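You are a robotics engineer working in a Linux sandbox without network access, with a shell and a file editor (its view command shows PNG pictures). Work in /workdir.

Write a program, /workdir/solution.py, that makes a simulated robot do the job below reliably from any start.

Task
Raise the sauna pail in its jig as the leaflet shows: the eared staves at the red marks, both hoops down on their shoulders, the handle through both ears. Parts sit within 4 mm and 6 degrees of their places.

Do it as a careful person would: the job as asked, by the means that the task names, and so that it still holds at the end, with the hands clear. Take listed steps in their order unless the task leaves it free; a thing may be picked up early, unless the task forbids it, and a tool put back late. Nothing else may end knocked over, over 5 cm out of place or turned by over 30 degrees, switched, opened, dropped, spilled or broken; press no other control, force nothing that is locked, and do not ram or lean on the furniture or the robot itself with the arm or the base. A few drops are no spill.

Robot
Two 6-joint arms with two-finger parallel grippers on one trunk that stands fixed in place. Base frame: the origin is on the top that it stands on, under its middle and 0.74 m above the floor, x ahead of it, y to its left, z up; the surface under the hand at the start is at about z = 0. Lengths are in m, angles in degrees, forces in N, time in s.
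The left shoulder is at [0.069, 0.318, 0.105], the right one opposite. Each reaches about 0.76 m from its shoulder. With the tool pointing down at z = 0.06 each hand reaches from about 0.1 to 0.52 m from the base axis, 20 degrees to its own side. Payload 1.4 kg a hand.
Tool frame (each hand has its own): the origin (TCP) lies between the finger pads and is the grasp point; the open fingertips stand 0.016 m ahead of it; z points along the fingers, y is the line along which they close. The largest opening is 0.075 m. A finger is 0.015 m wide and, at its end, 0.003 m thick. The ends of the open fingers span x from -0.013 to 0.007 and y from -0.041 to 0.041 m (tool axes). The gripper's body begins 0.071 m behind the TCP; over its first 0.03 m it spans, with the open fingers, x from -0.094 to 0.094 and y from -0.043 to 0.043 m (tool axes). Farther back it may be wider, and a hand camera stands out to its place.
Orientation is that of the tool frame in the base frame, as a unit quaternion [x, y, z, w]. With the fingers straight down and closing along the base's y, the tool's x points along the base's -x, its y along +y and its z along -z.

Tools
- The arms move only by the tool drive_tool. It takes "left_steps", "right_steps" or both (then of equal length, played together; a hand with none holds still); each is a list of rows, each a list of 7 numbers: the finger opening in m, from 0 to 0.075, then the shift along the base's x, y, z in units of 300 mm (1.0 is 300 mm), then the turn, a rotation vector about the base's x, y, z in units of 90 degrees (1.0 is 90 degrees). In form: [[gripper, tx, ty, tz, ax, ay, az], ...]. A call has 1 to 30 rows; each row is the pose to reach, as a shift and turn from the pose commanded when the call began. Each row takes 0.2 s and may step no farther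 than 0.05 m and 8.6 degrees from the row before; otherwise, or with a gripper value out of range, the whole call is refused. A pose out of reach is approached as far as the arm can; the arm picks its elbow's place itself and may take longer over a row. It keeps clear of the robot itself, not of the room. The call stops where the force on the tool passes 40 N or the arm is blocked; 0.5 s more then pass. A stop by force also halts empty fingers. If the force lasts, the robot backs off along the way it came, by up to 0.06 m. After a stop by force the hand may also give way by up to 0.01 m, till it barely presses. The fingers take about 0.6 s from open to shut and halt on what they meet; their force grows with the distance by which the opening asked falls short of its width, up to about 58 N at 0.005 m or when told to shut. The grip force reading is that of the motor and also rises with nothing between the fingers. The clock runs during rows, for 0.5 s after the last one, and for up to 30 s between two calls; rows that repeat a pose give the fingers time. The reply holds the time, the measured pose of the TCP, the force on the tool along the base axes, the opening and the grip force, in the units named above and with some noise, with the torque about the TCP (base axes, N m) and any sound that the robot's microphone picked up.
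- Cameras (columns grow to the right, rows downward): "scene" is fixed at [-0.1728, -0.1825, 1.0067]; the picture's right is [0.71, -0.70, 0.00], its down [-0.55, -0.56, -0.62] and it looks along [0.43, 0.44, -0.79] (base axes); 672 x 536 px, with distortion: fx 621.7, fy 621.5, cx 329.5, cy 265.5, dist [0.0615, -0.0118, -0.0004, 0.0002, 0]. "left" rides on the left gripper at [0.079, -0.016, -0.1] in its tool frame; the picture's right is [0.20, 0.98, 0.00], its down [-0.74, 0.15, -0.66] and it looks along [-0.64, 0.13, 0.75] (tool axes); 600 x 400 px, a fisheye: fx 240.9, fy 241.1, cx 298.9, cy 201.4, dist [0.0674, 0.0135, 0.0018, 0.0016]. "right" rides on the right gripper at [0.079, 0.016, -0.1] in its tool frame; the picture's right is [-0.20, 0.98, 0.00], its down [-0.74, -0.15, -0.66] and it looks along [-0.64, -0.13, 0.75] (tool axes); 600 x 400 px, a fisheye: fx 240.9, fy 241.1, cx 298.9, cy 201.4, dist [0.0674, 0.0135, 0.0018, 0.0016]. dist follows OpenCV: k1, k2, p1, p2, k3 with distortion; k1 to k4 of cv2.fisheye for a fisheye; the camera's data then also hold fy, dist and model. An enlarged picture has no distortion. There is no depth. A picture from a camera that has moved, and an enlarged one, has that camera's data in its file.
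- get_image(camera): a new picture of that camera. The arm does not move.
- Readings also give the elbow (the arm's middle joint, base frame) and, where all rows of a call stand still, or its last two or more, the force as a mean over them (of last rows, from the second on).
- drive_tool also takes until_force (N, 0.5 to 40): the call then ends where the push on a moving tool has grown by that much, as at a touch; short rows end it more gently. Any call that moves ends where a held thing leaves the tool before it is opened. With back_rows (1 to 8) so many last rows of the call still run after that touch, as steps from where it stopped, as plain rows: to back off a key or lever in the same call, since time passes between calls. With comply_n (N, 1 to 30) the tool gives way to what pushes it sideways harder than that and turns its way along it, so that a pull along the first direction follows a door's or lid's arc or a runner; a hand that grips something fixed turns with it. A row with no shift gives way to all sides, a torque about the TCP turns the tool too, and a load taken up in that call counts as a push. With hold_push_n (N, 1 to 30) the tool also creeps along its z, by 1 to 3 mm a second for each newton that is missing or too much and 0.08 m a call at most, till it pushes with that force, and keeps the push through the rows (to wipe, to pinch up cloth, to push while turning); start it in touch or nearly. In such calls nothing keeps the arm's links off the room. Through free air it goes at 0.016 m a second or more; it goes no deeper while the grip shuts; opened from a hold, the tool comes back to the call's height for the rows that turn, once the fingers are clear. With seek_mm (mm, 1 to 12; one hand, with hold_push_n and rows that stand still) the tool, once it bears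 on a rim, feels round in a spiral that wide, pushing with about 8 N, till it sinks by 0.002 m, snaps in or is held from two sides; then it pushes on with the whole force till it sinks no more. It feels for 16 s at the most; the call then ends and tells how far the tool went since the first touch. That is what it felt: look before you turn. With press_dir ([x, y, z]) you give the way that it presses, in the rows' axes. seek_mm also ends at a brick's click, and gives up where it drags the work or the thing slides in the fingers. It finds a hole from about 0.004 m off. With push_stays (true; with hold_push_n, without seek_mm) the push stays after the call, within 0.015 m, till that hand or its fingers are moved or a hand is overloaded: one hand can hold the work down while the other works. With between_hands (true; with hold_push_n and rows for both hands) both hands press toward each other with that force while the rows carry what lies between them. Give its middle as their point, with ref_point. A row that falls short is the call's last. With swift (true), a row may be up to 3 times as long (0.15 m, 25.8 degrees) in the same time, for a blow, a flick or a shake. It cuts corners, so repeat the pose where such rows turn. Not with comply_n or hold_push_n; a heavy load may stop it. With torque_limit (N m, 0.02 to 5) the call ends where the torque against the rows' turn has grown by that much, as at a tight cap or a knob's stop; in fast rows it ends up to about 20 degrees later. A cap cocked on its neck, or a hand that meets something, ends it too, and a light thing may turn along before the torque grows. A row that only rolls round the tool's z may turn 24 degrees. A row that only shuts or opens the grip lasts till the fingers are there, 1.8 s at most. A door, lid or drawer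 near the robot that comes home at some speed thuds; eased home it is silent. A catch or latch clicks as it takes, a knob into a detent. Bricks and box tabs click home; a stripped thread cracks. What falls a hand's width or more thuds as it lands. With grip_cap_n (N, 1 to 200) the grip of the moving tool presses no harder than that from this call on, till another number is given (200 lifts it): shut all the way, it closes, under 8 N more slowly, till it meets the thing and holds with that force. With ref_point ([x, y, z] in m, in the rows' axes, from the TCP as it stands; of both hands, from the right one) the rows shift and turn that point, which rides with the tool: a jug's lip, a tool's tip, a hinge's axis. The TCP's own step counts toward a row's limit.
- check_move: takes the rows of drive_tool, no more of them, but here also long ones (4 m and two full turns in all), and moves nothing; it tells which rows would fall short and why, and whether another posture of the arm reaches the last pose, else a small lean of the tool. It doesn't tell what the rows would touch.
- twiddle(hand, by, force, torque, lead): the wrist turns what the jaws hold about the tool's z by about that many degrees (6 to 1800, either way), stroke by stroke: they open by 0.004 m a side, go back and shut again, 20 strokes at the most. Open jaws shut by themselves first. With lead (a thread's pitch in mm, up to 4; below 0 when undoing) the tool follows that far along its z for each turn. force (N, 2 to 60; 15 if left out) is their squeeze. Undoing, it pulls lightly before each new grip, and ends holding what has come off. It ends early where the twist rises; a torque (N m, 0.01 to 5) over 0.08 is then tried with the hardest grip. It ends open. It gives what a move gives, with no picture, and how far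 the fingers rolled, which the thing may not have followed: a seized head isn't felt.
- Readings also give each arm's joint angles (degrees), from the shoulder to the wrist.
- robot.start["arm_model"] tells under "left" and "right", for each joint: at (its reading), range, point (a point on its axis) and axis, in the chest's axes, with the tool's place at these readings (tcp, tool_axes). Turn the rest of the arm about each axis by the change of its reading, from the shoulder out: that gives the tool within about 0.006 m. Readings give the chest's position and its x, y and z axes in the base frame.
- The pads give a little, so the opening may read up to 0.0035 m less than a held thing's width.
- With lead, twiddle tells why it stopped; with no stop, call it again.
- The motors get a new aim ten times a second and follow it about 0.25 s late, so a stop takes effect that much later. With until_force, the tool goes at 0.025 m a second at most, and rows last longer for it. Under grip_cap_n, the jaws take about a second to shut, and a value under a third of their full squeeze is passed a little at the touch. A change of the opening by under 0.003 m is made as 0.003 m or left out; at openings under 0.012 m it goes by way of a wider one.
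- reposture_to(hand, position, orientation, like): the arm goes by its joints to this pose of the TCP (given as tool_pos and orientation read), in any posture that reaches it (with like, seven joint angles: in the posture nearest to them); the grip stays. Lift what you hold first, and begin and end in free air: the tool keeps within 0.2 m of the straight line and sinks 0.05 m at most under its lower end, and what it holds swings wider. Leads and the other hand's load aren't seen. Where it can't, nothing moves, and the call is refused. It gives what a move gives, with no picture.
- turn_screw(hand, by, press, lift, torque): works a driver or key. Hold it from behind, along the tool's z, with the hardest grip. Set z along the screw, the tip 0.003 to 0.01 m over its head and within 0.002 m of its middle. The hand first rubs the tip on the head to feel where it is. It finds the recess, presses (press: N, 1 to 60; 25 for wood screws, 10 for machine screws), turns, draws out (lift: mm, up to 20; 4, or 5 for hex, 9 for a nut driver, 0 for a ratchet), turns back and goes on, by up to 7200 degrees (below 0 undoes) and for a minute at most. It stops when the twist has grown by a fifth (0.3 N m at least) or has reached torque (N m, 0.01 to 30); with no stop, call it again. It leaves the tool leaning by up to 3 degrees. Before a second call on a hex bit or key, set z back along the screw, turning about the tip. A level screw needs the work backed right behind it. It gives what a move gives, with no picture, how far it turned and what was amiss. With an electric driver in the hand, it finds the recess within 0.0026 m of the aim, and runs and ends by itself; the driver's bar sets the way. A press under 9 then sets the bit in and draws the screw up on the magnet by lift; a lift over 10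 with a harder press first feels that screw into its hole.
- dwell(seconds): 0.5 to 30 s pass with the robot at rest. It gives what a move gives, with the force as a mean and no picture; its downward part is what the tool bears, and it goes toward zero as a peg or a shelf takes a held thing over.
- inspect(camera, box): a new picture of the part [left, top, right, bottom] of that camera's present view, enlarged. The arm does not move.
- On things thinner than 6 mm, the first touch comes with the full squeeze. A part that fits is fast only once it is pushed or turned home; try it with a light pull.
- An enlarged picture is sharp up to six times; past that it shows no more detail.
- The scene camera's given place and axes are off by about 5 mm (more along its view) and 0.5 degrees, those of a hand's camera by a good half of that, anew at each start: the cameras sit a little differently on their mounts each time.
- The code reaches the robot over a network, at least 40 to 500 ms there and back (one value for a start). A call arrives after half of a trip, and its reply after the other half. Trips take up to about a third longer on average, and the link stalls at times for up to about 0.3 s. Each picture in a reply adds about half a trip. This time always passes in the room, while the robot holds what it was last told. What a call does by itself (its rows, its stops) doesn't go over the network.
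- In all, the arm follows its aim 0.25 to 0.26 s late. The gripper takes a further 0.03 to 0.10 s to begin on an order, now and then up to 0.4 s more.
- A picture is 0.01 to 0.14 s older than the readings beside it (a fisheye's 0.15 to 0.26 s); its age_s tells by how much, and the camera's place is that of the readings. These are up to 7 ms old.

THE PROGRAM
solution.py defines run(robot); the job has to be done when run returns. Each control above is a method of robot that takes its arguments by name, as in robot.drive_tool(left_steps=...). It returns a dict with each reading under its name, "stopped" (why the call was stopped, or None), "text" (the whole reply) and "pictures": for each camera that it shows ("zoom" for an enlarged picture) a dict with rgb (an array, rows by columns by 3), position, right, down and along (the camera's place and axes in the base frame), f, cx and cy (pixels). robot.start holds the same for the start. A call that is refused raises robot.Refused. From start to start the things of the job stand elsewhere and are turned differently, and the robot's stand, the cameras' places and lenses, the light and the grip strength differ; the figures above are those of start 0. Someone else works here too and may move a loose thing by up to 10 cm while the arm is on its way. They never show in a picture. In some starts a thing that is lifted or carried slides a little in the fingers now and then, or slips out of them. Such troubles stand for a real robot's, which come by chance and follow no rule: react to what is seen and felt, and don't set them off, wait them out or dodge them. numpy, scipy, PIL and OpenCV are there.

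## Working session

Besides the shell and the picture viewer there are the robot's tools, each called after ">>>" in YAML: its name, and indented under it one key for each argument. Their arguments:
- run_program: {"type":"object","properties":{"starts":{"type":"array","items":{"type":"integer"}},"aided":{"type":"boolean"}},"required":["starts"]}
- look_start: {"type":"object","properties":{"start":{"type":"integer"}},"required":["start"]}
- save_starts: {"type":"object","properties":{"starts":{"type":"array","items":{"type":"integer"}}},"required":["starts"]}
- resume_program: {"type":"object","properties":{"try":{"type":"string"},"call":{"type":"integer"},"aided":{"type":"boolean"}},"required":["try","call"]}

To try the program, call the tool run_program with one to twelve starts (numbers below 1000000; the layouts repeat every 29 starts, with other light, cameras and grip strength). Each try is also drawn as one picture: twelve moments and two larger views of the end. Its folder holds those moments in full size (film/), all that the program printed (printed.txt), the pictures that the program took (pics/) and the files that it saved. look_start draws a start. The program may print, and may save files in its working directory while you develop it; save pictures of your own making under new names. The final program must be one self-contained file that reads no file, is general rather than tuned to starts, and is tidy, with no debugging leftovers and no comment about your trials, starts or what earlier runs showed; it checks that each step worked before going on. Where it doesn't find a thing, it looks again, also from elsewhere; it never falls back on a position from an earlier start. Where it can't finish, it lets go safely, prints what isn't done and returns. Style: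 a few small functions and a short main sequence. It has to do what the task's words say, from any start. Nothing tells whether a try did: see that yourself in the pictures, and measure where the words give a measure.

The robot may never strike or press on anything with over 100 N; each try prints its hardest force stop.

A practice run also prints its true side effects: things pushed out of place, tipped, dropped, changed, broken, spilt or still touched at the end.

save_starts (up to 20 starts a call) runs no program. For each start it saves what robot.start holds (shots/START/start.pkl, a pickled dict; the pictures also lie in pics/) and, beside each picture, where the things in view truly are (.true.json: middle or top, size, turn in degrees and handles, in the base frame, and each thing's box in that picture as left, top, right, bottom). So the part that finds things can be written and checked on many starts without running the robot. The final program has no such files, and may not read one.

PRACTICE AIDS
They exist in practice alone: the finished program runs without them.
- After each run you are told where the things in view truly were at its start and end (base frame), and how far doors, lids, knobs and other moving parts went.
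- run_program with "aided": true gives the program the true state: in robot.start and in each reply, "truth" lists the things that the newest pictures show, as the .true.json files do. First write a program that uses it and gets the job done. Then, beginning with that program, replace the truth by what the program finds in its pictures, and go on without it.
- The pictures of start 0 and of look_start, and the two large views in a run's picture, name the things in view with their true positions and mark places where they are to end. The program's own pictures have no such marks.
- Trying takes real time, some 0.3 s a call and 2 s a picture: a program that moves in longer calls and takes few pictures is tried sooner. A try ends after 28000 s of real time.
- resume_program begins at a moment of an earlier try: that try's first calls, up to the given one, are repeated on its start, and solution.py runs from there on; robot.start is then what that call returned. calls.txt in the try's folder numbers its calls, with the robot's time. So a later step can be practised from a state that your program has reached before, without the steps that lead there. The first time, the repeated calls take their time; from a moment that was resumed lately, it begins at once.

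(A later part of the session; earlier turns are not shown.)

>>> run_program:
  starts: [0,3,5,9,14,22,2,6,10,12,7,11]

```text
start 0: the program ran to its end; ended at 1046 s after 702 calls; force stops 0; side effects: none; picture: runs/031_start0/film.png
truly, at the start (base frame, m): pail bottom middle [0.415, 0.648, 0.025], turned -98.0 degrees; plain stave middle [0.226, 0.52, 0.069], turned -90.0 degrees; plain stave middle [0.278, 0.52, 0.069], turned -90.0 degrees; plain stave middle [0.33, 0.52, 0.069], turned -90.0 degrees; plain stave middle [0.382, 0.52, 0.069], turned -90.0 degrees; eared stave middle [0.434, 0.52, 0.1], turned -90.0 degrees; plain stave middle [0.226, 0.18, 0.069], turned -90.0 degrees; plain stave middle [0.278, 0.18, 0.069], turned -90.0 degrees; plain stave middle [0.33, 0.18, 0.069], turned -90.0 degrees; plain stave middle [0.382, 0.18, 0.069], turned -90.0 degrees; eared stave middle [0.434, 0.18, 0.1], turned -90.0 degrees; broad hoop middle [0.197, 0.678, 0.011], turned -104.0 degrees; narrow hoop middle [0.317, -0.017, 0.007], turned -92.0 degrees; pail handle middle [0.44, 0.025, 0.027], turned -90.0 degrees; new leather middle [0.3, -0.365, 0.008], turned -90.0 degrees; new leather middle [0.25, -0.44, 0.008], turned -90.0 degrees
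truly, at the end (base frame, m): pail bottom middle [0.3, 0.35, 0.047], turned -90.0 degrees; plain stave middle [0.257, 0.409, 0.075], turned -144.0 degrees; plain stave middle [0.343, 0.409, 0.075], turned 145.0 degrees; plain stave middle [0.23, 0.373, 0.075], turned -109.0 degrees; plain stave middle [0.37, 0.373, 0.075], turned 109.0 degrees; eared stave middle [0.3, 0.424, 0.106], turned -180.0 degrees; plain stave middle [0.23, 0.328, 0.075], turned -72.0 degrees; plain stave middle [0.257, 0.291, 0.075], turned -36.0 degrees; plain stave middle [0.343, 0.29, 0.075], turned 36.0 degrees; plain stave middle [0.37, 0.326, 0.075], turned 72.0 degrees; eared stave middle [0.3, 0.276, 0.106], turned 0.0 degrees; broad hoop middle [0.3, 0.35, 0.055], turned -93.0 degrees; narrow hoop middle [0.3, 0.35, 0.111], turned -37.0 degrees; pail handle middle [0.299, 0.349, 0.179], turned -90.0 degrees; new leather middle [0.3, -0.365, 0.008], turned -90.0 degrees; new leather middle [0.25, -0.44, 0.008], turned -90.0 degrees
   SLID at call 31 bottom [ 0.84  0.95 -5.32  1.09  4.07  3.02]
   SLID at call 78 eared stave [ 0.59 -0.16  1.56 -0.97 -0.5  -0.05]
   SLID at call 165 plain stave [ 4.68 -0.67  3.56 -0.6   0.16  0.54]
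   SLID at call 380 plain stave [-0.59 -0.76  4.15 -0.13 -0.57 -0.43]
Trouble: the narrow hoop is not where it was
== end: call 702, 2116s cpu 181 0:0 1:1 2:16 3:47 4:82 5:118 6:152 7:198 8:231 9:261 10:300 11:332 12:363 13:415 14:490 15:492 16:566 17:568 18:668

start 3: the program ran to its end; ended at 1491 s after 766 calls; force stops 0; side effects: none; picture: runs/031_start3/film.png
truly, at the start (base frame, m): pail bottom middle [0.434, 0.699, 0.025], turned -89.0 degrees; plain stave middle [0.226, 0.52, 0.069], turned -90.0 degrees; plain stave middle [0.278, 0.52, 0.069], turned -90.0 degrees; plain stave middle [0.33, 0.52, 0.069], turned -90.0 degrees; plain stave middle [0.382, 0.52, 0.069], turned -90.0 degrees; eared stave middle [0.434, 0.519, 0.1], turned -90.0 degrees; plain stave middle [0.226, 0.18, 0.069], turned -90.0 degrees; plain stave middle [0.278, 0.18, 0.069], turned -90.0 degrees; plain stave middle [0.33, 0.18, 0.069], turned -90.0 degrees; plain stave middle [0.382, 0.18, 0.069], turned -90.0 degrees; eared stave middle [0.434, 0.18, 0.1], turned -90.0 degrees; broad hoop middle [0.244, 0.681, 0.011], turned -89.0 degrees; narrow hoop middle [0.207, 0.002, 0.007], turned -117.0 degrees; pail handle middle [0.44, 0.025, 0.027], turned -90.0 degrees; new leather middle [0.3, -0.365, 0.008], turned -90.0 degrees; new leather middle [0.25, -0.44, 0.008], turned -90.0 degrees
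truly, at the end (base frame, m): pail bottom middle [0.3, 0.35, 0.047], turned -162.0 degrees; plain stave middle [0.257, 0.41, 0.075], turned -144.0 degrees; plain stave middle [0.344, 0.409, 0.075], turned 144.0 degrees; plain stave middle [0.23, 0.373, 0.075], turned -108.0 degrees; plain stave middle [0.37, 0.373, 0.075], turned 109.0 degrees; eared stave middle [0.301, 0.424, 0.106], turned -180.0 degrees; plain stave middle [0.23, 0.327, 0.075], turned -72.0 degrees; plain stave middle [0.257, 0.291, 0.075], turned -36.0 degrees; plain stave middle [0.344, 0.291, 0.075], turned 36.0 degrees; plain stave middle [0.37, 0.328, 0.075], turned 72.0 degrees; eared stave middle [0.3, 0.276, 0.106], turned 0.0 degrees; broad hoop middle [0.3, 0.35, 0.055], turned -79.0 degrees; narrow hoop middle [0.3, 0.35, 0.111], turned -62.0 degrees; pail handle middle [0.301, 0.349, 0.179], turned -90.0 degrees; new leather middle [0.3, -0.365, 0.008], turned -90.0 degrees; new leather middle [0.25, -0.44, 0.008], turned -90.0 degrees
Trouble: the bottom is not where it was
   TROUBLE at call 32: the way is blocked
Trouble: the way is blocked
   SLID at call 74 bottom [-1.44  0.38 -0.13 -0.22  0.1   0.24]
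   forced press True
Trouble: the broad hoop was not down
   forced press True
Trouble: the narrow hoop was not down
   SLID at call 648 handle [-0.98 -2.17  1.26 -0.04  3.6   1.91]
== end: call 766, 2606s cpu 205 0:0 1:1 2:16 3:77 4:115 5:156 6:188 7:227 8:262 9:297 10:331 11:366 12:399 13:430 14:512 15:542 16:606 17:631 18:733

start 5: the program ran to its end; ended at 1412 s after 843 calls; force stops 0; side effects: none; picture: runs/031_start5/film.png
truly, at the start (base frame, m): pail bottom middle [0.491, 0.636, 0.025], turned -98.0 degrees; plain stave middle [0.226, 0.52, 0.069], turned -90.0 degrees; plain stave middle [0.278, 0.52, 0.069], turned -90.0 degrees; plain stave middle [0.33, 0.52, 0.069], turned -90.0 degrees; plain stave middle [0.382, 0.52, 0.069], turned -90.0 degrees; eared stave middle [0.434, 0.521, 0.1], turned -88.0 degrees; plain stave middle [0.226, 0.18, 0.069], turned -90.0 degrees; plain stave middle [0.278, 0.18, 0.069], turned -90.0 degrees; plain stave middle [0.33, 0.18, 0.069], turned -90.0 degrees; plain stave middle [0.382, 0.18, 0.069], turned -90.0 degrees; eared stave middle [0.434, 0.18, 0.1], turned -90.0 degrees; broad hoop middle [0.251, 0.717, 0.011], turned -89.0 degrees; narrow hoop middle [0.327, 0.042, 0.007], turned -88.0 degrees; pail handle middle [0.44, 0.025, 0.027], turned -90.0 degrees; new leather middle [0.3, -0.365, 0.008], turned -90.0 degrees; new leather middle [0.25, -0.44, 0.008], turned -90.0 degrees
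truly, at the end (base frame, m): pail bottom middle [0.3, 0.35, 0.047], turned -125.0 degrees; plain stave middle [0.255, 0.408, 0.075], turned -144.0 degrees; plain stave middle [0.343, 0.41, 0.075], turned 144.0 degrees; plain stave middle [0.23, 0.371, 0.075], turned -108.0 degrees; plain stave middle [0.37, 0.373, 0.075], turned 108.0 degrees; eared stave middle [0.298, 0.425, 0.106], turned -179.0 degrees; plain stave middle [0.23, 0.326, 0.075], turned -71.0 degrees; plain stave middle [0.257, 0.29, 0.075], turned -35.0 degrees; plain stave middle [0.343, 0.291, 0.075], turned 36.0 degrees; plain stave middle [0.37, 0.327, 0.075], turned 72.0 degrees; eared stave middle [0.3, 0.276, 0.106], turned 1.0 degrees; broad hoop middle [0.299, 0.35, 0.055], turned -79.0 degrees; narrow hoop middle [0.299, 0.351, 0.111], turned -63.0 degrees; pail handle middle [0.3, 0.349, 0.179], turned -89.0 degrees; new leather middle [0.3, -0.365, 0.008], turned -90.0 degrees; new leather middle [0.25, -0.44, 0.008], turned -90.0 degrees
Trouble: the bottom is not where it was
   SLID at call 63 eared stave [ 2.04 -0.05  3.63 -0.25  0.38  0.16]
   SLID at call 279 plain stave [-0.54  0.05 -1.05 -1.21 -0.03  2.72]
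Trouble: the plain stave does not go down
Trouble: the plain stave does not go down
   SLID at call 735 handle [-5.57 -0.69  4.44  0.01  1.07  1.86]
== end: call 843, 2689s cpu 200 0:0 1:1 2:16 3:49 4:90 5:121 6:153 7:191 8:225 9:262 10:448 11:481 12:513 13:554 14:635 15:637 16:713 17:715 18:814

start 9: the program ran to its end; ended at 1257 s after 728 calls; force stops 0; side effects: none; picture: runs/031_start9/film.png
truly, at the start (base frame, m): pail bottom middle [0.378, 0.733, 0.025], turned -97.0 degrees; plain stave middle [0.226, 0.52, 0.069], turned -90.0 degrees; plain stave middle [0.278, 0.52, 0.069], turned -90.0 degrees; plain stave middle [0.33, 0.52, 0.069], turned -90.0 degrees; plain stave middle [0.382, 0.52, 0.069], turned -90.0 degrees; eared stave middle [0.434, 0.52, 0.1], turned -90.0 degrees; plain stave middle [0.226, 0.18, 0.069], turned -90.0 degrees; plain stave middle [0.278, 0.18, 0.069], turned -90.0 degrees; plain stave middle [0.33, 0.18, 0.069], turned -90.0 degrees; plain stave middle [0.382, 0.18, 0.069], turned -90.0 degrees; eared stave middle [0.434, 0.18, 0.1], turned -90.0 degrees; broad hoop middle [0.185, 0.671, 0.011], turned -79.0 degrees; narrow hoop middle [0.278, 0.021, 0.007], turned -99.0 degrees; pail handle middle [0.44, 0.025, 0.027], turned -90.0 degrees; new leather middle [0.3, -0.365, 0.008], turned -90.0 degrees; new leather middle [0.25, -0.44, 0.008], turned -90.0 degrees
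truly, at the end (base frame, m): pail bottom middle [0.3, 0.35, 0.047], turned -162.0 degrees; plain stave middle [0.257, 0.41, 0.075], turned -144.0 degrees; plain stave middle [0.344, 0.409, 0.075], turned 144.0 degrees; plain stave middle [0.23, 0.372, 0.075], turned -108.0 degrees; plain stave middle [0.37, 0.372, 0.075], turned 109.0 degrees; eared stave middle [0.301, 0.424, 0.106], turned 179.0 degrees; plain stave middle [0.231, 0.326, 0.075], turned -71.0 degrees; plain stave middle [0.258, 0.29, 0.075], turned -35.0 degrees; plain stave middle [0.344, 0.291, 0.075], turned 36.0 degrees; plain stave middle [0.37, 0.327, 0.075], turned 72.0 degrees; eared stave middle [0.301, 0.276, 0.106], turned 1.0 degrees; broad hoop middle [0.3, 0.35, 0.055], turned -67.0 degrees; narrow hoop middle [0.3, 0.35, 0.111], turned -42.0 degrees; pail handle middle [0.301, 0.349, 0.179], turned -90.0 degrees; new leather middle [0.3, -0.365, 0.008], turned -90.0 degrees; new leather middle [0.25, -0.44, 0.008], turned -90.0 degrees
   SLID at call 63 eared stave [ 5.5  -0.02 10.93 -0.27 -3.87  0.34]
   SLID at call 115 eared stave [ 4.53  0.42  6.44  0.01 -1.56 -0.  ]
   SLID at call 123 eared stave [-0.52  0.15 -0.82  0.06  1.32 -0.24]
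   SLID at call 330 plain stave [-0.04  0.18  5.31 -0.61  1.44 -1.06]
Trouble: the broad hoop was not down
   SLID at call 531 narrow hoop [ 0.26 -0.2   1.85  0.07 -1.22 -0.36]
   SLID at call 613 handle [-4.72 -0.46  5.03  0.08  2.02  0.74]
== end: call 728, 2518s cpu 185 0:0 1:1 2:16 3:46 4:84 5:140 6:173 7:208 8:243 9:279 10:314 11:344 12:374 13:403 14:481 15:518 16:585 17:587 18:701

start 14: the program ran to its end; ended at 1358 s after 828 calls; force stops 0; side effects: none; picture: runs/031_start14/film.png
truly, at the start (base frame, m): pail bottom middle [0.466, 0.681, 0.025], turned -72.0 degrees; plain stave middle [0.226, 0.52, 0.069], turned -90.0 degrees; plain stave middle [0.278, 0.52, 0.069], turned -90.0 degrees; plain stave middle [0.33, 0.52, 0.069], turned -90.0 degrees; plain stave middle [0.382, 0.52, 0.069], turned -90.0 degrees; eared stave middle [0.434, 0.52, 0.1], turned -90.0 degrees; plain stave middle [0.226, 0.18, 0.069], turned -90.0 degrees; plain stave middle [0.278, 0.18, 0.069], turned -90.0 degrees; plain stave middle [0.33, 0.18, 0.069], turned -90.0 degrees; plain stave middle [0.382, 0.18, 0.069], turned -90.0 degrees; eared stave middle [0.434, 0.18, 0.1], turned -90.0 degrees; broad hoop middle [0.261, 0.694, 0.011], turned -93.0 degrees; narrow hoop middle [0.213, -0.007, 0.007], turned -106.0 degrees; pail handle middle [0.44, 0.025, 0.027], turned -90.0 degrees; new leather middle [0.3, -0.365, 0.008], turned -90.0 degrees; new leather middle [0.25, -0.44, 0.008], turned -90.0 degrees
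truly, at the end (base frame, m): pail bottom middle [0.3, 0.35, 0.047], turned -126.0 degrees; plain stave middle [0.257, 0.409, 0.075], turned -144.0 degrees; plain stave middle [0.343, 0.409, 0.075], turned 144.0 degrees; plain stave middle [0.23, 0.373, 0.075], turned -108.0 degrees; plain stave middle [0.37, 0.372, 0.075], turned 108.0 degrees; eared stave middle [0.3, 0.425, 0.106], turned 180.0 degrees; plain stave middle [0.23, 0.326, 0.075], turned -71.0 degrees; plain stave middle [0.257, 0.29, 0.075], turned -35.0 degrees; plain stave middle [0.343, 0.291, 0.075], turned 37.0 degrees; plain stave middle [0.37, 0.327, 0.075], turned 72.0 degrees; eared stave middle [0.3, 0.276, 0.106], turned 0.0 degrees; broad hoop middle [0.3, 0.35, 0.055], turned -98.0 degrees; narrow hoop middle [0.3, 0.35, 0.111], turned -51.0 degrees; pail handle middle [0.3, 0.35, 0.179], turned -90.0 degrees; new leather middle [0.3, -0.365, 0.008], turned -90.0 degrees; new leather middle [0.25, -0.44, 0.008], turned -90.0 degrees
   SLID at call 222 plain stave [-0.8   0.14  0.55  0.29  0.57 -0.06]
Trouble: the plain stave does not go down
   forced press True
Trouble: the broad hoop was not down
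   forced press True
Trouble: the narrow hoop was not down
   SLID at call 716 handle [-2.97  0.64  2.67 -0.01 -0.23  0.31]
== end: call 828, 2497s cpu 193 0:0 1:1 2:16 3:56 4:94 5:127 6:160 7:193 8:226 9:263 10:387 11:420 12:452 13:485 14:568 15:601 16:669 17:702 18:800

start 22: the program ran to its end; ended at 1277 s after 753 calls; force stops 0; side effects: none; picture: runs/031_start22/film.png
truly, at the start (base frame, m): pail bottom middle [0.46, 0.689, 0.025], turned -68.0 degrees; plain stave middle [0.226, 0.52, 0.069], turned -90.0 degrees; plain stave middle [0.278, 0.52, 0.069], turned -90.0 degrees; plain stave middle [0.33, 0.52, 0.069], turned -90.0 degrees; plain stave middle [0.382, 0.52, 0.069], turned -90.0 degrees; eared stave middle [0.434, 0.52, 0.1], turned -90.0 degrees; plain stave middle [0.226, 0.18, 0.069], turned -90.0 degrees; plain stave middle [0.278, 0.18, 0.069], turned -90.0 degrees; plain stave middle [0.33, 0.18, 0.069], turned -90.0 degrees; plain stave middle [0.382, 0.18, 0.069], turned -90.0 degrees; eared stave middle [0.434, 0.18, 0.1], turned -90.0 degrees; broad hoop middle [0.223, 0.709, 0.011], turned -91.0 degrees; narrow hoop middle [0.284, 0.026, 0.007], turned -98.0 degrees; pail handle middle [0.44, 0.025, 0.027], turned -90.0 degrees; new leather middle [0.3, -0.365, 0.008], turned -90.0 degrees; new leather middle [0.25, -0.44, 0.008], turned -90.0 degrees
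truly, at the end (base frame, m): pail bottom middle [0.3, 0.35, 0.047], turned -90.0 degrees; plain stave middle [0.258, 0.41, 0.075], turned -144.0 degrees; plain stave middle [0.344, 0.409, 0.075], turned 144.0 degrees; plain stave middle [0.23, 0.372, 0.075], turned -108.0 degrees; plain stave middle [0.37, 0.372, 0.075], turned 108.0 degrees; eared stave middle [0.301, 0.424, 0.106], turned 180.0 degrees; plain stave middle [0.231, 0.327, 0.075], turned -72.0 degrees; plain stave middle [0.257, 0.29, 0.075], turned -36.0 degrees; plain stave middle [0.344, 0.291, 0.075], turned 35.0 degrees; plain stave middle [0.37, 0.327, 0.075], turned 71.0 degrees; eared stave middle [0.3, 0.276, 0.106], turned 0.0 degrees; broad hoop middle [0.3, 0.35, 0.055], turned -82.0 degrees; narrow hoop middle [0.3, 0.35, 0.111], turned -58.0 degrees; pail handle middle [0.301, 0.349, 0.179], turned -90.0 degrees; new leather middle [0.3, -0.365, 0.008], turned -90.0 degrees; new leather middle [0.25, -0.44, 0.008], turned -90.0 degrees
   SLID at call 30 bottom [-1.77  0.79  0.26  0.31 -4.27  1.32]
   TROUBLE at call 287: the plain stave is off its seat
Trouble: the plain stave is off its seat
   forced press True
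Trouble: the broad hoop was not down
   forced press True
Trouble: the narrow hoop was not down
== end: call 753, 2449s cpu 192 0:0 1:1 2:16 3:39 4:81 5:116 6:148 7:181 8:215 9:248 10:322 11:357 12:388 13:422 14:506 15:528 16:593 17:616 18:726

start 2: the program ran to its end; ended at 1176 s after 788 calls; force stops 0; side effects: none; picture: runs/031_start2/film.png
truly, at the start (base frame, m): pail bottom middle [0.479, 0.657, 0.025], turned -120.0 degrees; plain stave middle [0.226, 0.52, 0.069], turned -90.0 degrees; plain stave middle [0.278, 0.52, 0.069], turned -90.0 degrees; plain stave middle [0.33, 0.52, 0.069], turned -90.0 degrees; plain stave middle [0.382, 0.52, 0.069], turned -90.0 degrees; eared stave middle [0.434, 0.52, 0.1], turned -90.0 degrees; plain stave middle [0.226, 0.18, 0.069], turned -90.0 degrees; plain stave middle [0.278, 0.18, 0.069], turned -90.0 degrees; plain stave middle [0.33, 0.18, 0.069], turned -90.0 degrees; plain stave middle [0.382, 0.18, 0.069], turned -90.0 degrees; eared stave middle [0.434, 0.18, 0.1], turned -90.0 degrees; broad hoop middle [0.27, 0.708, 0.011], turned -96.0 degrees; narrow hoop middle [0.183, 0.006, 0.007], turned -83.0 degrees; pail handle middle [0.44, 0.025, 0.027], turned -90.0 degrees; new leather middle [0.3, -0.365, 0.008], turned -90.0 degrees; new leather middle [0.25, -0.44, 0.008], turned -90.0 degrees
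truly, at the end (base frame, m): pail bottom middle [0.3, 0.35, 0.047], turned -162.0 degrees; plain stave middle [0.257, 0.41, 0.075], turned -145.0 degrees; plain stave middle [0.344, 0.409, 0.075], turned 144.0 degrees; plain stave middle [0.231, 0.374, 0.075], turned -109.0 degrees; plain stave middle [0.37, 0.373, 0.075], turned 109.0 degrees; eared stave middle [0.301, 0.424, 0.106], turned 180.0 degrees; plain stave middle [0.229, 0.329, 0.075], turned -73.0 degrees; plain stave middle [0.255, 0.292, 0.075], turned -37.0 degrees; plain stave middle [0.344, 0.291, 0.075], turned 36.0 degrees; plain stave middle [0.37, 0.328, 0.075], turned 73.0 degrees; eared stave middle [0.3, 0.276, 0.106], turned 0.0 degrees; broad hoop middle [0.3, 0.35, 0.055], turned -56.0 degrees; narrow hoop middle [0.3, 0.35, 0.111], turned -28.0 degrees; pail handle middle [0.3, 0.349, 0.179], turned -90.0 degrees; new leather middle [0.3, -0.365, 0.008], turned -90.0 degrees; new leather middle [0.25, -0.44, 0.008], turned -90.0 degrees
   TROUBLE at call 30: the way is blocked
Trouble: the way is blocked
   forced press True
Trouble: the broad hoop was not down
   TROUBLE at call 566: the way is blocked
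Trouble: the way is blocked
   forced press True
Trouble: the narrow hoop was not down
== end: call 788, 2308s cpu 186 0:0 1:1 2:16 3:71 4:107 5:142 6:173 7:205 8:240 9:274 10:309 11:343 12:378 13:411 14:488 15:513 16:628 17:654 18:752

start 6: the program ran to its end; ended at 959 s after 548 calls; force stops 0; side effects: none; picture: runs/031_start6/film.png
truly, at the start (base frame, m): pail bottom middle [0.486, 0.691, 0.025], turned -78.0 degrees; plain stave middle [0.226, 0.52, 0.069], turned -90.0 degrees; plain stave middle [0.278, 0.52, 0.069], turned -90.0 degrees; plain stave middle [0.33, 0.52, 0.069], turned -90.0 degrees; plain stave middle [0.382, 0.52, 0.069], turned -90.0 degrees; eared stave middle [0.434, 0.52, 0.1], turned -90.0 degrees; plain stave middle [0.226, 0.18, 0.069], turned -90.0 degrees; plain stave middle [0.278, 0.18, 0.069], turned -90.0 degrees; plain stave middle [0.33, 0.18, 0.069], turned -90.0 degrees; plain stave middle [0.382, 0.18, 0.069], turned -90.0 degrees; eared stave middle [0.434, 0.18, 0.1], turned -90.0 degrees; broad hoop middle [0.278, 0.715, 0.011], turned -75.0 degrees; narrow hoop middle [0.179, 0.033, 0.007], turned -99.0 degrees; pail handle middle [0.44, 0.025, 0.027], turned -90.0 degrees; new leather middle [0.3, -0.365, 0.008], turned -90.0 degrees; new leather middle [0.25, -0.44, 0.008], turned -90.0 degrees
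truly, at the end (base frame, m): pail bottom middle [0.3, 0.351, 0.047], turned -90.0 degrees; plain stave middle [0.257, 0.41, 0.075], turned -144.0 degrees; plain stave middle [0.343, 0.409, 0.075], turned 144.0 degrees; plain stave middle [0.23, 0.373, 0.075], turned -108.0 degrees; plain stave middle [0.37, 0.373, 0.075], turned 108.0 degrees; eared stave middle [0.3, 0.424, 0.106], turned 180.0 degrees; plain stave middle [0.23, 0.328, 0.075], turned -72.0 degrees; plain stave middle [0.256, 0.291, 0.075], turned -36.0 degrees; plain stave middle [0.344, 0.291, 0.075], turned 36.0 degrees; plain stave middle [0.37, 0.328, 0.075], turned 73.0 degrees; eared stave middle [0.3, 0.277, 0.106], turned -1.0 degrees; broad hoop middle [0.3, 0.35, 0.055], turned -61.0 degrees; narrow hoop middle [0.28, 0.192, 0.035], turned 13.0 degrees; pail handle middle [0.44, 0.025, 0.027], turned -90.0 degrees; new leather middle [0.3, -0.365, 0.008], turned -90.0 degrees; new leather middle [0.25, -0.44, 0.008], turned -90.0 degrees
   SLID at call 300 plain stave [ 1.28 -0.3   2.88 -0.27 -0.17 -1.43]
   !! 398 stopped in row 9 (left hand): the held thing left the tool; the commanded pose is now the measured one []
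   TROUBLE at call 398: the arm was stopped: stopped in row 9 (left hand): the held thing left the tool; the commanded pose is now the measured one
Trouble: the arm was stopped: stopped in row 9 (left hand): the held thing left the tool; the commanded pose is now the measured one
   !! 501 stopped in row 30 (left hand): the held thing left the tool; the commanded pose is now the measured one []
   TROUBLE at call 501: the arm was stopped: stopped in row 30 (left hand): the held thing left the tool; the commanded pose is now the measured one
Trouble: the arm was stopped: stopped in row 30 (left hand): the held thing left the tool; the commanded pose is now the measured one
   TROUBLE at call 515: the narrow hoop was not found
Trouble: the narrow hoop was not found
   TROUBLE at call 531: the narrow hoop was not found
Trouble: the narrow hoop was not found
   TROUBLE at call 547: the narrow hoop was not found
Trouble: the narrow hoop was not found
NOT DONE the narrow hoop
== end: call 548, 1866s cpu 167 0:0 1:1 2:16 3:42 4:76 5:114 6:147 7:182 8:218 9:249 10:288 11:321 12:350 13:385 14:479 15:481

start 10: the program ran to its end; ended at 625 s after 476 calls; force stops 0; side effects: pail stave9 is still touched; picture: runs/031_start10/film.png
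truly, at the start (base frame, m): pail bottom middle [0.575, 0.64, 0.025], turned -85.0 degrees; plain stave middle [0.226, 0.52, 0.069], turned -90.0 degrees; plain stave middle [0.278, 0.52, 0.069], turned -90.0 degrees; plain stave middle [0.33, 0.52, 0.069], turned -90.0 degrees; plain stave middle [0.382, 0.52, 0.069], turned -90.0 degrees; eared stave middle [0.434, 0.519, 0.1], turned -90.0 degrees; plain stave middle [0.226, 0.18, 0.069], turned -90.0 degrees; plain stave middle [0.278, 0.18, 0.069], turned -90.0 degrees; plain stave middle [0.33, 0.18, 0.069], turned -90.0 degrees; plain stave middle [0.382, 0.18, 0.069], turned -90.0 degrees; eared stave middle [0.434, 0.18, 0.1], turned -90.0 degrees; broad hoop middle [0.265, 0.672, 0.011], turned -87.0 degrees; narrow hoop middle [0.231, 0.0, 0.007], turned -75.0 degrees; pail handle middle [0.44, 0.025, 0.027], turned -90.0 degrees; new leather middle [0.3, -0.365, 0.008], turned -90.0 degrees; new leather middle [0.25, -0.44, 0.008], turned -90.0 degrees
truly, at the end (base frame, m): pail bottom middle [0.301, 0.351, 0.047], turned -125.0 degrees; plain stave middle [0.226, 0.52, 0.069], turned -90.0 degrees; plain stave middle [0.278, 0.52, 0.069], turned -90.0 degrees; plain stave middle [0.33, 0.52, 0.069], turned -90.0 degrees; plain stave middle [0.382, 0.52, 0.069], turned -90.0 degrees; eared stave middle [0.299, 0.424, 0.106], turned -179.0 degrees; plain stave middle [0.226, 0.18, 0.069], turned -90.0 degrees; plain stave middle [0.278, 0.18, 0.069], turned -90.0 degrees; plain stave middle [0.33, 0.18, 0.069], turned -90.0 degrees; plain stave middle [0.382, 0.18, 0.069], turned -90.0 degrees; eared stave middle [0.435, 0.203, 0.125], turned -89.0 degrees; broad hoop middle [0.265, 0.672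, 0.011], turned -87.0 degrees; narrow hoop middle [0.231, 0.0, 0.007], turned -75.0 degrees; pail handle middle [0.44, 0.025, 0.027], turned -90.0 degrees; new leather middle [0.3, -0.365, 0.008], turned -90.0 degrees; new leather middle [0.25, -0.44, 0.008], turned -90.0 degrees
   TROUBLE at call 66: the bottom is off its seat
Trouble: the bottom is off its seat
   TROUBLE at call 152: the way is blocked
Trouble: the way is blocked
   TROUBLE at call 160: the way is blocked
Trouble: the way is blocked
   TROUBLE at call 168: the way is blocked
Trouble: the way is blocked
   TROUBLE at call 176: the way is blocked
Trouble: the way is blocked
NOT DONE the stave at 270 degrees
   TROUBLE at call 185: the way is blocked
Trouble: the way is blocked
   SLID at call 189 eared stave [11.98 -0.3  -0.74  1.45 -6.55 -2.1 ]
Trouble: the eared stave does not go down
Trouble: the eared stave does not go down
Trouble: the eared stave does not go down
== end: call 476, 1498s cpu 104 0:0 1:1 2:16 3:95 4:129

start 12: the program ran to its end; ended at 533 s after 266 calls; force stops 0; side effects: none; picture: runs/031_start12/film.png
truly, at the start (base frame, m): pail bottom middle [0.418, 0.679, 0.025], turned -73.0 degrees; plain stave middle [0.226, 0.52, 0.069], turned -90.0 degrees; plain stave middle [0.278, 0.52, 0.069], turned -90.0 degrees; plain stave middle [0.33, 0.52, 0.069], turned -90.0 degrees; plain stave middle [0.382, 0.52, 0.069], turned -90.0 degrees; eared stave middle [0.434, 0.52, 0.1], turned -90.0 degrees; plain stave middle [0.226, 0.18, 0.069], turned -90.0 degrees; plain stave middle [0.278, 0.18, 0.069], turned -90.0 degrees; plain stave middle [0.33, 0.18, 0.069], turned -90.0 degrees; plain stave middle [0.382, 0.18, 0.069], turned -90.0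 degrees; eared stave middle [0.434, 0.18, 0.1], turned -90.0 degrees; broad hoop middle [0.184, 0.689, 0.011], turned -80.0 degrees; narrow hoop middle [0.293, 0.009, 0.007], turned -53.0 degrees; pail handle middle [0.44, 0.025, 0.027], turned -90.0 degrees; new leather middle [0.3, -0.365, 0.008], turned -90.0 degrees; leaflet middle [0.632, 0.312, 0.133], turned -92.0 degrees
truly, at the end (base frame, m): pail bottom middle [0.302, 0.351, 0.047], turned -54.0 degrees; plain stave middle [0.258, 0.41, 0.075], turned -144.0 degrees; plain stave middle [0.278, 0.52, 0.069], turned -90.0 degrees; plain stave middle [0.33, 0.52, 0.069], turned -90.0 degrees; plain stave middle [0.382, 0.52, 0.069], turned -90.0 degrees; eared stave middle [0.3, 0.424, 0.106], turned -180.0 degrees; plain stave middle [0.231, 0.326, 0.075], turned -72.0 degrees; plain stave middle [0.258, 0.29, 0.075], turned -36.0 degrees; plain stave middle [0.33, 0.18, 0.069], turned -90.0 degrees; plain stave middle [0.382, 0.18, 0.069], turned -90.0 degrees; eared stave middle [0.301, 0.276, 0.106], turned 0.0 degrees; broad hoop middle [0.184, 0.689, 0.011], turned -80.0 degrees; narrow hoop middle [0.293, 0.009, 0.007], turned -53.0 degrees; pail handle middle [0.44, 0.025, 0.027], turned -90.0 degrees; new leather middle [0.3, -0.365, 0.008], turned -90.0 degrees; new leather middle [0.25, -0.44, 0.008], turned -90.0 degrees
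   SLID at call 230 plain stave [-1.3  -0.41  6.41 -3.76  1.97 -0.61]
   TROUBLE at call 258: the plain stave is off its seat
Trouble: the plain stave is off its seat
Trouble: the plain stave is not where it was
   TROUBLE at call 264: the plain stave is lost
Trouble: the plain stave is lost
   TROUBLE at call 265: the plain stave is lost
Trouble: the plain stave is lost
NOT DONE the stave at 198 degrees
== end: call 266, 1050s cpu 82 0:0 1:1 2:16 3:46 4:85 5:129 6:162 7:196

start 7: the program ran to its end; ended at 1479 s after 1114 calls; force stops 0; side effects: none; picture: runs/031_start7/film.png
truly, at the start (base frame, m): pail bottom middle [0.503, 0.672, 0.025], turned -98.0 degrees; plain stave middle [0.226, 0.52, 0.069], turned -90.0 degrees; plain stave middle [0.278, 0.52, 0.069], turned -90.0 degrees; plain stave middle [0.33, 0.52, 0.069], turned -90.0 degrees; plain stave middle [0.382, 0.52, 0.069], turned -90.0 degrees; eared stave middle [0.434, 0.519, 0.1], turned -90.0 degrees; plain stave middle [0.226, 0.18, 0.069], turned -90.0 degrees; plain stave middle [0.278, 0.18, 0.069], turned -90.0 degrees; plain stave middle [0.33, 0.18, 0.069], turned -90.0 degrees; plain stave middle [0.382, 0.18, 0.069], turned -90.0 degrees; eared stave middle [0.434, 0.18, 0.1], turned -90.0 degrees; broad hoop middle [0.278, 0.668, 0.011], turned -101.0 degrees; narrow hoop middle [0.203, 0.032, 0.007], turned -107.0 degrees; pail handle middle [0.44, 0.025, 0.027], turned -90.0 degrees; new leather middle [0.3, -0.365, 0.008], turned -90.0 degrees; new leather middle [0.25, -0.44, 0.008], turned -90.0 degrees
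truly, at the end (base frame, m): pail bottom middle [0.3, 0.35, 0.047], turned -89.0 degrees; plain stave middle [0.256, 0.409, 0.075], turned -144.0 degrees; plain stave middle [0.343, 0.41, 0.075], turned 145.0 degrees; plain stave middle [0.23, 0.371, 0.075], turned -108.0 degrees; plain stave middle [0.37, 0.373, 0.075], turned 109.0 degrees; eared stave middle [0.299, 0.424, 0.106], turned -179.0 degrees; plain stave middle [0.23, 0.326, 0.075], turned -71.0 degrees; plain stave middle [0.257, 0.29, 0.075], turned -35.0 degrees; plain stave middle [0.344, 0.291, 0.075], turned 36.0 degrees; plain stave middle [0.37, 0.328, 0.075], turned 72.0 degrees; eared stave middle [0.301, 0.276, 0.106], turned 1.0 degrees; broad hoop middle [0.3, 0.35, 0.055], turned -76.0 degrees; narrow hoop middle [0.3, 0.35, 0.111], turned -7.0 degrees; pail handle middle [0.3, 0.348, 0.179], turned -90.0 degrees; new leather middle [0.3, -0.365, 0.008], turned -90.0 degrees; new leather middle [0.25, -0.44, 0.008], turned -90.0 degrees
Trouble: the plain stave does not go down
   TROUBLE at call 561: the way is blocked
Trouble: the way is blocked
   TROUBLE at call 662: the way is blocked
Trouble: the way is blocked
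   TROUBLE at call 756: the way is blocked
Trouble: the way is blocked
   SLID at call 792 broad hoop [-1.89 -0.49 -0.3  -0.67  5.07  0.26]
   TROUBLE at call 915: the way is blocked
Trouble: the way is blocked
   SLID at call 996 handle [-3.76  0.53  3.09 -0.02 -1.25  0.79]
== end: call 1114, 2871s cpu 242 0:0 1:1 2:16 3:47 4:86 5:117 6:148 7:182 8:217 9:255 10:377 11:412 12:441 13:473 14:855 15:857 16:980 17:982 18:1088

start 11: the program ran to its end; ended at 1196 s after 713 calls; force stops 0; side effects: none; picture: runs/031_start11/film.png
truly, at the start (base frame, m): pail bottom middle [0.515, 0.66, 0.025], turned -65.0 degrees; plain stave middle [0.226, 0.52, 0.069], turned -90.0 degrees; plain stave middle [0.278, 0.52, 0.069], turned -90.0 degrees; plain stave middle [0.33, 0.52, 0.069], turned -90.0 degrees; plain stave middle [0.382, 0.52, 0.069], turned -90.0 degrees; eared stave middle [0.434, 0.52, 0.1], turned -90.0 degrees; plain stave middle [0.226, 0.18, 0.069], turned -90.0 degrees; plain stave middle [0.278, 0.18, 0.069], turned -90.0 degrees; plain stave middle [0.33, 0.18, 0.069], turned -90.0 degrees; plain stave middle [0.382, 0.18, 0.069], turned -90.0 degrees; eared stave middle [0.434, 0.18, 0.1], turned -90.0 degrees; broad hoop middle [0.259, 0.689, 0.011], turned -104.0 degrees; narrow hoop middle [0.218, -0.004, 0.007], turned -61.0 degrees; pail handle middle [0.44, 0.025, 0.027], turned -90.0 degrees; new leather middle [0.3, -0.365, 0.008], turned -90.0 degrees; new leather middle [0.25, -0.44, 0.008], turned -90.0 degrees
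truly, at the end (base frame, m): pail bottom middle [0.3, 0.35, 0.047], turned -54.0 degrees; plain stave middle [0.257, 0.409, 0.075], turned -144.0 degrees; plain stave middle [0.343, 0.409, 0.075], turned 144.0 degrees; plain stave middle [0.23, 0.372, 0.075], turned -108.0 degrees; plain stave middle [0.37, 0.371, 0.075], turned 108.0 degrees; eared stave middle [0.3, 0.424, 0.106], turned 180.0 degrees; plain stave middle [0.23, 0.326, 0.075], turned -72.0 degrees; plain stave middle [0.257, 0.29, 0.075], turned -36.0 degrees; plain stave middle [0.343, 0.29, 0.075], turned 36.0 degrees; plain stave middle [0.369, 0.326, 0.075], turned 72.0 degrees; eared stave middle [0.3, 0.276, 0.106], turned 0.0 degrees; broad hoop middle [0.3, 0.35, 0.055], turned -94.0 degrees; narrow hoop middle [0.3, 0.35, 0.111], turned -6.0 degrees; pail handle middle [0.3, 0.349, 0.179], turned -90.0 degrees; new leather middle [0.3, -0.365, 0.008], turned -90.0 degrees; new leather middle [0.25, -0.44, 0.008], turned -90.0 degrees
   SLID at call 320 plain stave [ 0.49  0.32  3.73 -2.08  1.79 -0.8 ]
   SLID at call 398 plain stave [ 0.73 -0.49 -1.31 -0.2  -0.08  0.37]
   TROUBLE at call 498: the way is blocked
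Trouble: the way is blocked
== end: call 713, 2350s cpu 188 0:0 1:1 2:16 3:51 4:88 5:123 6:170 7:202 8:236 9:271 10:301 11:342 12:371 13:405 14:485 15:487 16:571 17:573 18:681
```

```bash
cd /workdir; sed -n '/^== 4 /,$p' runs/031_start10/log.txt | head -60 | cut -c1-150; echo; sed -n '/^== 7 /,$p' runs/031_start12/log.txt | cut -c1-150 | grep -v "jig"
```

```text
== 4 the stave at 270 degrees: call 129, 513s
   route 46 rows 2.2s
   [133] jig 1.00 n21 [-0.63 -0.1  -0.35  0.07  0.21  0.  ]
   [133] eared stave 0.74 n143 [-0.12 -0.05 -0.13  0.01 -0.03 -0.48]
   settle 0.99 in 2
   [138] jig 0.94 n50 [ 0.   -0.21  0.24 -0.05 -0.02 -0.01]
   [138] eared stave 0.67 n168 [-0.11 -0.02 -0.06 -0.    0.06  0.4 ]
   near True [-0.17  0.88 -0.13  0.23 -0.13  0.42] 6 6
   width 6.2
   [140] jig 0.98 n48 [-0.17 -0.07 -0.06 -0.    0.06 -0.01]
   [142] jig 0.00 n12 [0. 0. 0. 0. 0. 0.]
   [142] jig 0.00 n12 [0. 0. 0. 0. 0. 0.]
   [143] jig 0.63 n980 [ 0.    0.01  0.31 -0.04  0.02  0.07]
   [143] eared stave 0.79 n170 [ 1.02 -0.3  -0.74  1.54  0.17 -2.77]
   [143] eared stave 0.82 n150 [ 2.85 -0.1  -0.25  1.54 -0.49 -2.5 ]
   [143] eared stave 0.80 n152 [-0.14  0.51 -3.2   1.57 -0.58 -2.28]
   [143] eared stave 0.87 n142 [ 4.02 -0.5   1.08  0.26 -1.2  -0.2 ]
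   [142] eared stave 0.50 n127 [ 0.28 -0.01  0.06  0.57  0.01 -0.22]
   route 48 rows 2.6s
   [147] jig 0.87 n285 [ 0.3   0.41  0.24  0.15 -0.21  0.05]
   [148] jig 0.85 n850 [ 0.01  0.01  0.24 -0.03  0.03  0.05]
   [148] eared stave 0.00 n0 [0. 0. 0. 0. 0. 0.]
   [148] eared stave 0.00 n0 [0. 0. 0. 0. 0. 0.]
   [148] eared stave 0.00 n0 [0. 0. 0. 0. 0. 0.]
   [148] eared stave 0.00 n0 [0. 0. 0. 0. 0. 0.]
   [147] eared stave 0.37 n127 [ 0.48  0.06  0.19  0.44 -0.03 -1.18]
   TROUBLE at call 152: the way is blocked
   route 2 rows 0.0s
   [155] jig 0.89 n280 [ 0.01  0.44 -0.35  0.11  0.04  0.17]
   [156] jig 0.85 n851 [ 0.    0.01  0.21 -0.03  0.03  0.05]
   [156] eared stave 0.00 n0 [0. 0. 0. 0. 0. 0.]
   [156] eared stave 0.00 n0 [0. 0. 0. 0. 0. 0.]
   [156] eared stave 0.00 n0 [0. 0. 0. 0. 0. 0.]
   [156] eared stave 0.00 n0 [0. 0. 0. 0. 0. 0.]
   [155] eared stave 0.45 n128 [-0.06  0.1   0.06 -0.34 -0.01 -0.89]
   TROUBLE at call 160: the way is blocked
   route 2 rows 0.0s
   [163] jig 0.87 n279 [ 0.15  0.1   0.07  0.03 -0.09  0.06]
   [164] jig 0.85 n853 [ 0.    0.01  0.34 -0.03  0.03  0.05]
   [164] eared stave 0.00 n0 [0. 0. 0. 0. 0. 0.]
   [164] eared stave 0.00 n0 [0. 0. 0. 0. 0. 0.]
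   [164] eared stave 0.00 n0 [0. 0. 0. 0. 0. 0.]
   [164] eared stave 0.00 n0 [0. 0. 0. 0. 0. 0.]
   [163] eared stave 0.45 n128 [-0.01  0.1   0.03 -0.56 -0.01 -0.97]
   TROUBLE at call 168: the way is blocked
   route 2 rows 0.0s
   [171] jig 0.91 n278 [-0.07  0.16 -0.18  0.07  0.02  0.03]
   [172] jig 0.85 n851 [ 0.    0.01  0.23 -0.03  0.03  0.05]
   [172] eared stave 0.00 n0 [0. 0. 0. 0. 0. 0.]
   [172] eared stave 0.00 n0 [0. 0. 0. 0. 0. 0.]
   [172] eared stave 0.00 n0 [0. 0. 0. 0. 0. 0.]
   [172] eared stave 0.00 n0 [0. 0. 0. 0. 0. 0.]
   [171] eared stave 0.42 n127 [ 0.14  0.    0.09 -0.63 -0.01 -0.99]
   TROUBLE at call 176: the way is blocked
NOT DONE the stave at 270 degrees
   route 48 rows 3.9s
   [180] jig 0.86 n65 [-0.41  0.03 -0.23  0.04  0.19  0.03]
   [181] jig 0.68 n998 [ 0.    0.01  0.41 -0.04  0.02  0.06]
   [181] eared stave 0.26 n163 [-0.17 -0.29  0.16 -0.04 -0.06  0.32]
   [181] eared stave 0.46 n128 [ 7.1   0.07 -5.03  0.15 -7.61  0.26]

== 7 the stave at 198 degrees: call 196, 800s
   route 44 rows 5.6s
   [200] plain stave 0.79 n144 [-0.27  0.04 -0.01 -0.01 -0.1   0.22]
   settle 0.83 in 2
   [205] plain stave 0.74 n141 [ 0.27 -0.06  0.04  0.01 -0.   -0.02]
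   near True [ 1.02 -0.64 -0.63  0.19  0.24  0.11] 6 6
   width 7.2
   [210] plain stave 0.00 n89 [0. 0. 0. 0. 0. 0.]
   [210] plain stave 0.00 n89 [0. 0. 0. 0. 0. 0.]
   [210] plain stave 0.00 n91 [0. 0. 0. 0. 0. 0.]
   [210] plain stave 0.00 n81 [0. 0. 0. 0. 0. 0.]
   [209] plain stave 0.81 n150 [-0.03  0.24 -0.17  0.53  0.1  -0.74]
   route 28 rows 1.5s
   [214] plain stave 0.90 n128 [-0.97 -0.13 -0.17  0.43  0.11 -0.35]
   [214] plain stave 0.95 n148 [-1.21 -0.18 -0.99  0.28  0.5  -0.14]
   [214] plain stave 0.95 n148 [-1.21 -0.78 -3.77  0.31  0.49 -0.21]
   [214] plain stave 0.93 n148 [-1.21 -1.34 -6.39  0.39  0.47 -0.4 ]
   [213] plain stave 0.72 n148 [-0.05  0.08 -0.11  0.55  0.11 -0.16]
   settle 0.31 in 2
   [218] plain stave 0.90 n129 [-0.45 -0.29 -0.1   0.5   0.19 -0.46]
   [218] plain stave 0.93 n150 [-0.62 -0.17 -1.15  0.4   0.63 -0.05]
   [218] plain stave 0.93 n151 [-0.61 -0.78 -4.04  0.41  0.63 -0.22]
   [218] plain stave 0.93 n151 [-0.59 -1.36 -6.85  0.45  0.63 -0.36]
   [217] plain stave 0.68 n120 [-0.15  0.13 -0.05  0.57  0.03 -0.15]
   settle 0.48 in 7
   [227] plain stave 0.90 n118 [-0.6  -0.27 -0.11  0.41  0.18 -0.53]
   [227] plain stave 0.93 n150 [-0.84 -0.16 -1.1   0.33  0.67 -0.34]
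   [227] plain stave 0.93 n150 [-0.83 -0.77 -4.03  0.34  0.67 -0.49]
   [227] plain stave 0.65 n145 [-0.82  0.04 -0.82 -4.07  2.04 -0.61]
   [226] plain stave 0.00 n99 [-0.09  0.52  0.07  1.59 -0.07 -1.03]
   near True [-1.03 -0.57  0.47 -0.1   0.29  0.01] 3 2.5
   [230] plain stave 0.00 n98 [0. 0. 0. 0. 0. 0.]
   [230] plain stave 0.00 n98 [0. 0. 0. 0. 0. 0.]
   [230] plain stave 0.00 n97 [0. 0. 0. 0. 0. 0.]
   [230] plain stave 0.68 n137 [-0.6  -1.07 -5.56 -3.76  1.97 -0.61]
   [229] plain stave 0.00 n93 [0. 0. 0. 0. 0. 0.]
   SLID at call 230 plain stave [-1.3  -0.41  6.41 -3.76  1.97 -0.61]
   near False [ 7.85  2.65 -5.44  1.9  -4.36  0.08] 4 3
   [238] plain stave 0.66 n111 [-0.3  -0.16 -0.05 -1.07  0.01 -0.04]
   [238] plain stave 0.66 n141 [-0.41  0.02 -0.1  -0.93  1.55 -0.96]
   [238] plain stave 0.70 n116 [ 1.59 -1.01 -3.39 -1.    0.22 -1.13]
   [238] plain stave 0.00 n96 [0. 0. 0. 0. 0. 0.]
   [237] plain stave 0.00 n99 [-0.32  1.61 -0.33  2.95  0.01 -0.86]
   settle 0.61 in 3
   [243] plain stave 0.65 n113 [ 0.96 -0.15  0.11 -0.36  0.11 -2.97]
   [243] plain stave 0.65 n143 [-0.28 -0.11 -0.59 -1.15  1.55 -1.09]
   [243] plain stave 0.67 n117 [ 1.64 -1.18 -3.85 -1.22  0.28 -1.23]
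   [243] plain stave 0.00 n99 [ 1.82 -0.98 -3.01  2.31 -0.74 -0.86]
   [242] plain stave 0.45 n100 [-0.09  1.   -0.09  3.1  -0.02  0.25]
   near True [-0.7  -0.18  0.34  0.12 -0.07  0.08] 3 2.5
   [246] plain stave 0.00 n88 [0. 0. 0. 0. 0. 0.]
   [246] plain stave 0.00 n88 [0. 0. 0. 0. 0. 0.]
   [246] plain stave 0.00 n89 [0. 0. 0. 0. 0. 0.]
   [246] plain stave 0.00 n87 [0. 0. 0. 0. 0. 0.]
   [245] plain stave 0.00 n99 [ 0.21  0.88  0.07  2.35 -0.    0.19]
   near True [ 3.19  1.44  0.84  0.19 -0.78 -0.21] 4 3
   [250] plain stave 0.61 n142 [-2.1   0.8  -1.03 -1.07 -1.24 -1.93]
   near False [ 2.86  1.61  2.3  -0.8  -1.8  -1.73] 3 4
   [251] plain stave 0.76 n102 [ 1.04  1.13 -0.24  0.46 -2.15  0.59]
   near False [ 5.99  1.95  3.12  0.72 -2.72  0.79] 3 4
   route 25 rows 1.0s
   [253] plain stave 0.53 n199 [ 1.2  -0.01  0.02  0.13 -1.09 -2.45]
   near False [ 6.15  0.8   3.38  0.4  -1.65 -2.25] 3 4
   [254] plain stave 0.13 n94 [ 1.07  0.52 -0.3  -0.26  0.86  1.08]
   route 35 rows 1.2s
   [257] plain stave 0.00 n0 [0. 0. 0. 0. 0. 0.]
   [258] plain stave 0.64 n171 [ 1.08  1.32 -0.45  0.31 -2.26 -1.22]
   near False [ 6.03  2.14  2.92  0.57 -2.82 -1.01] 3 4
   TROUBLE at call 258: the plain stave is off its seat
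   route 38 rows 0.8s
   [263] plain stave 0.33 n127 [-0.39 -0.03 -0.01  0.   -0.11  0.9 ]
   TROUBLE at call 264: the plain stave is lost
   TROUBLE at call 265: the plain stave is lost
NOT DONE the stave at 198 degrees
== end: call 266, 1050s cpu 82 0:0 1:1 2:16 3:46 4:85 5:129 6:162 7:196
```

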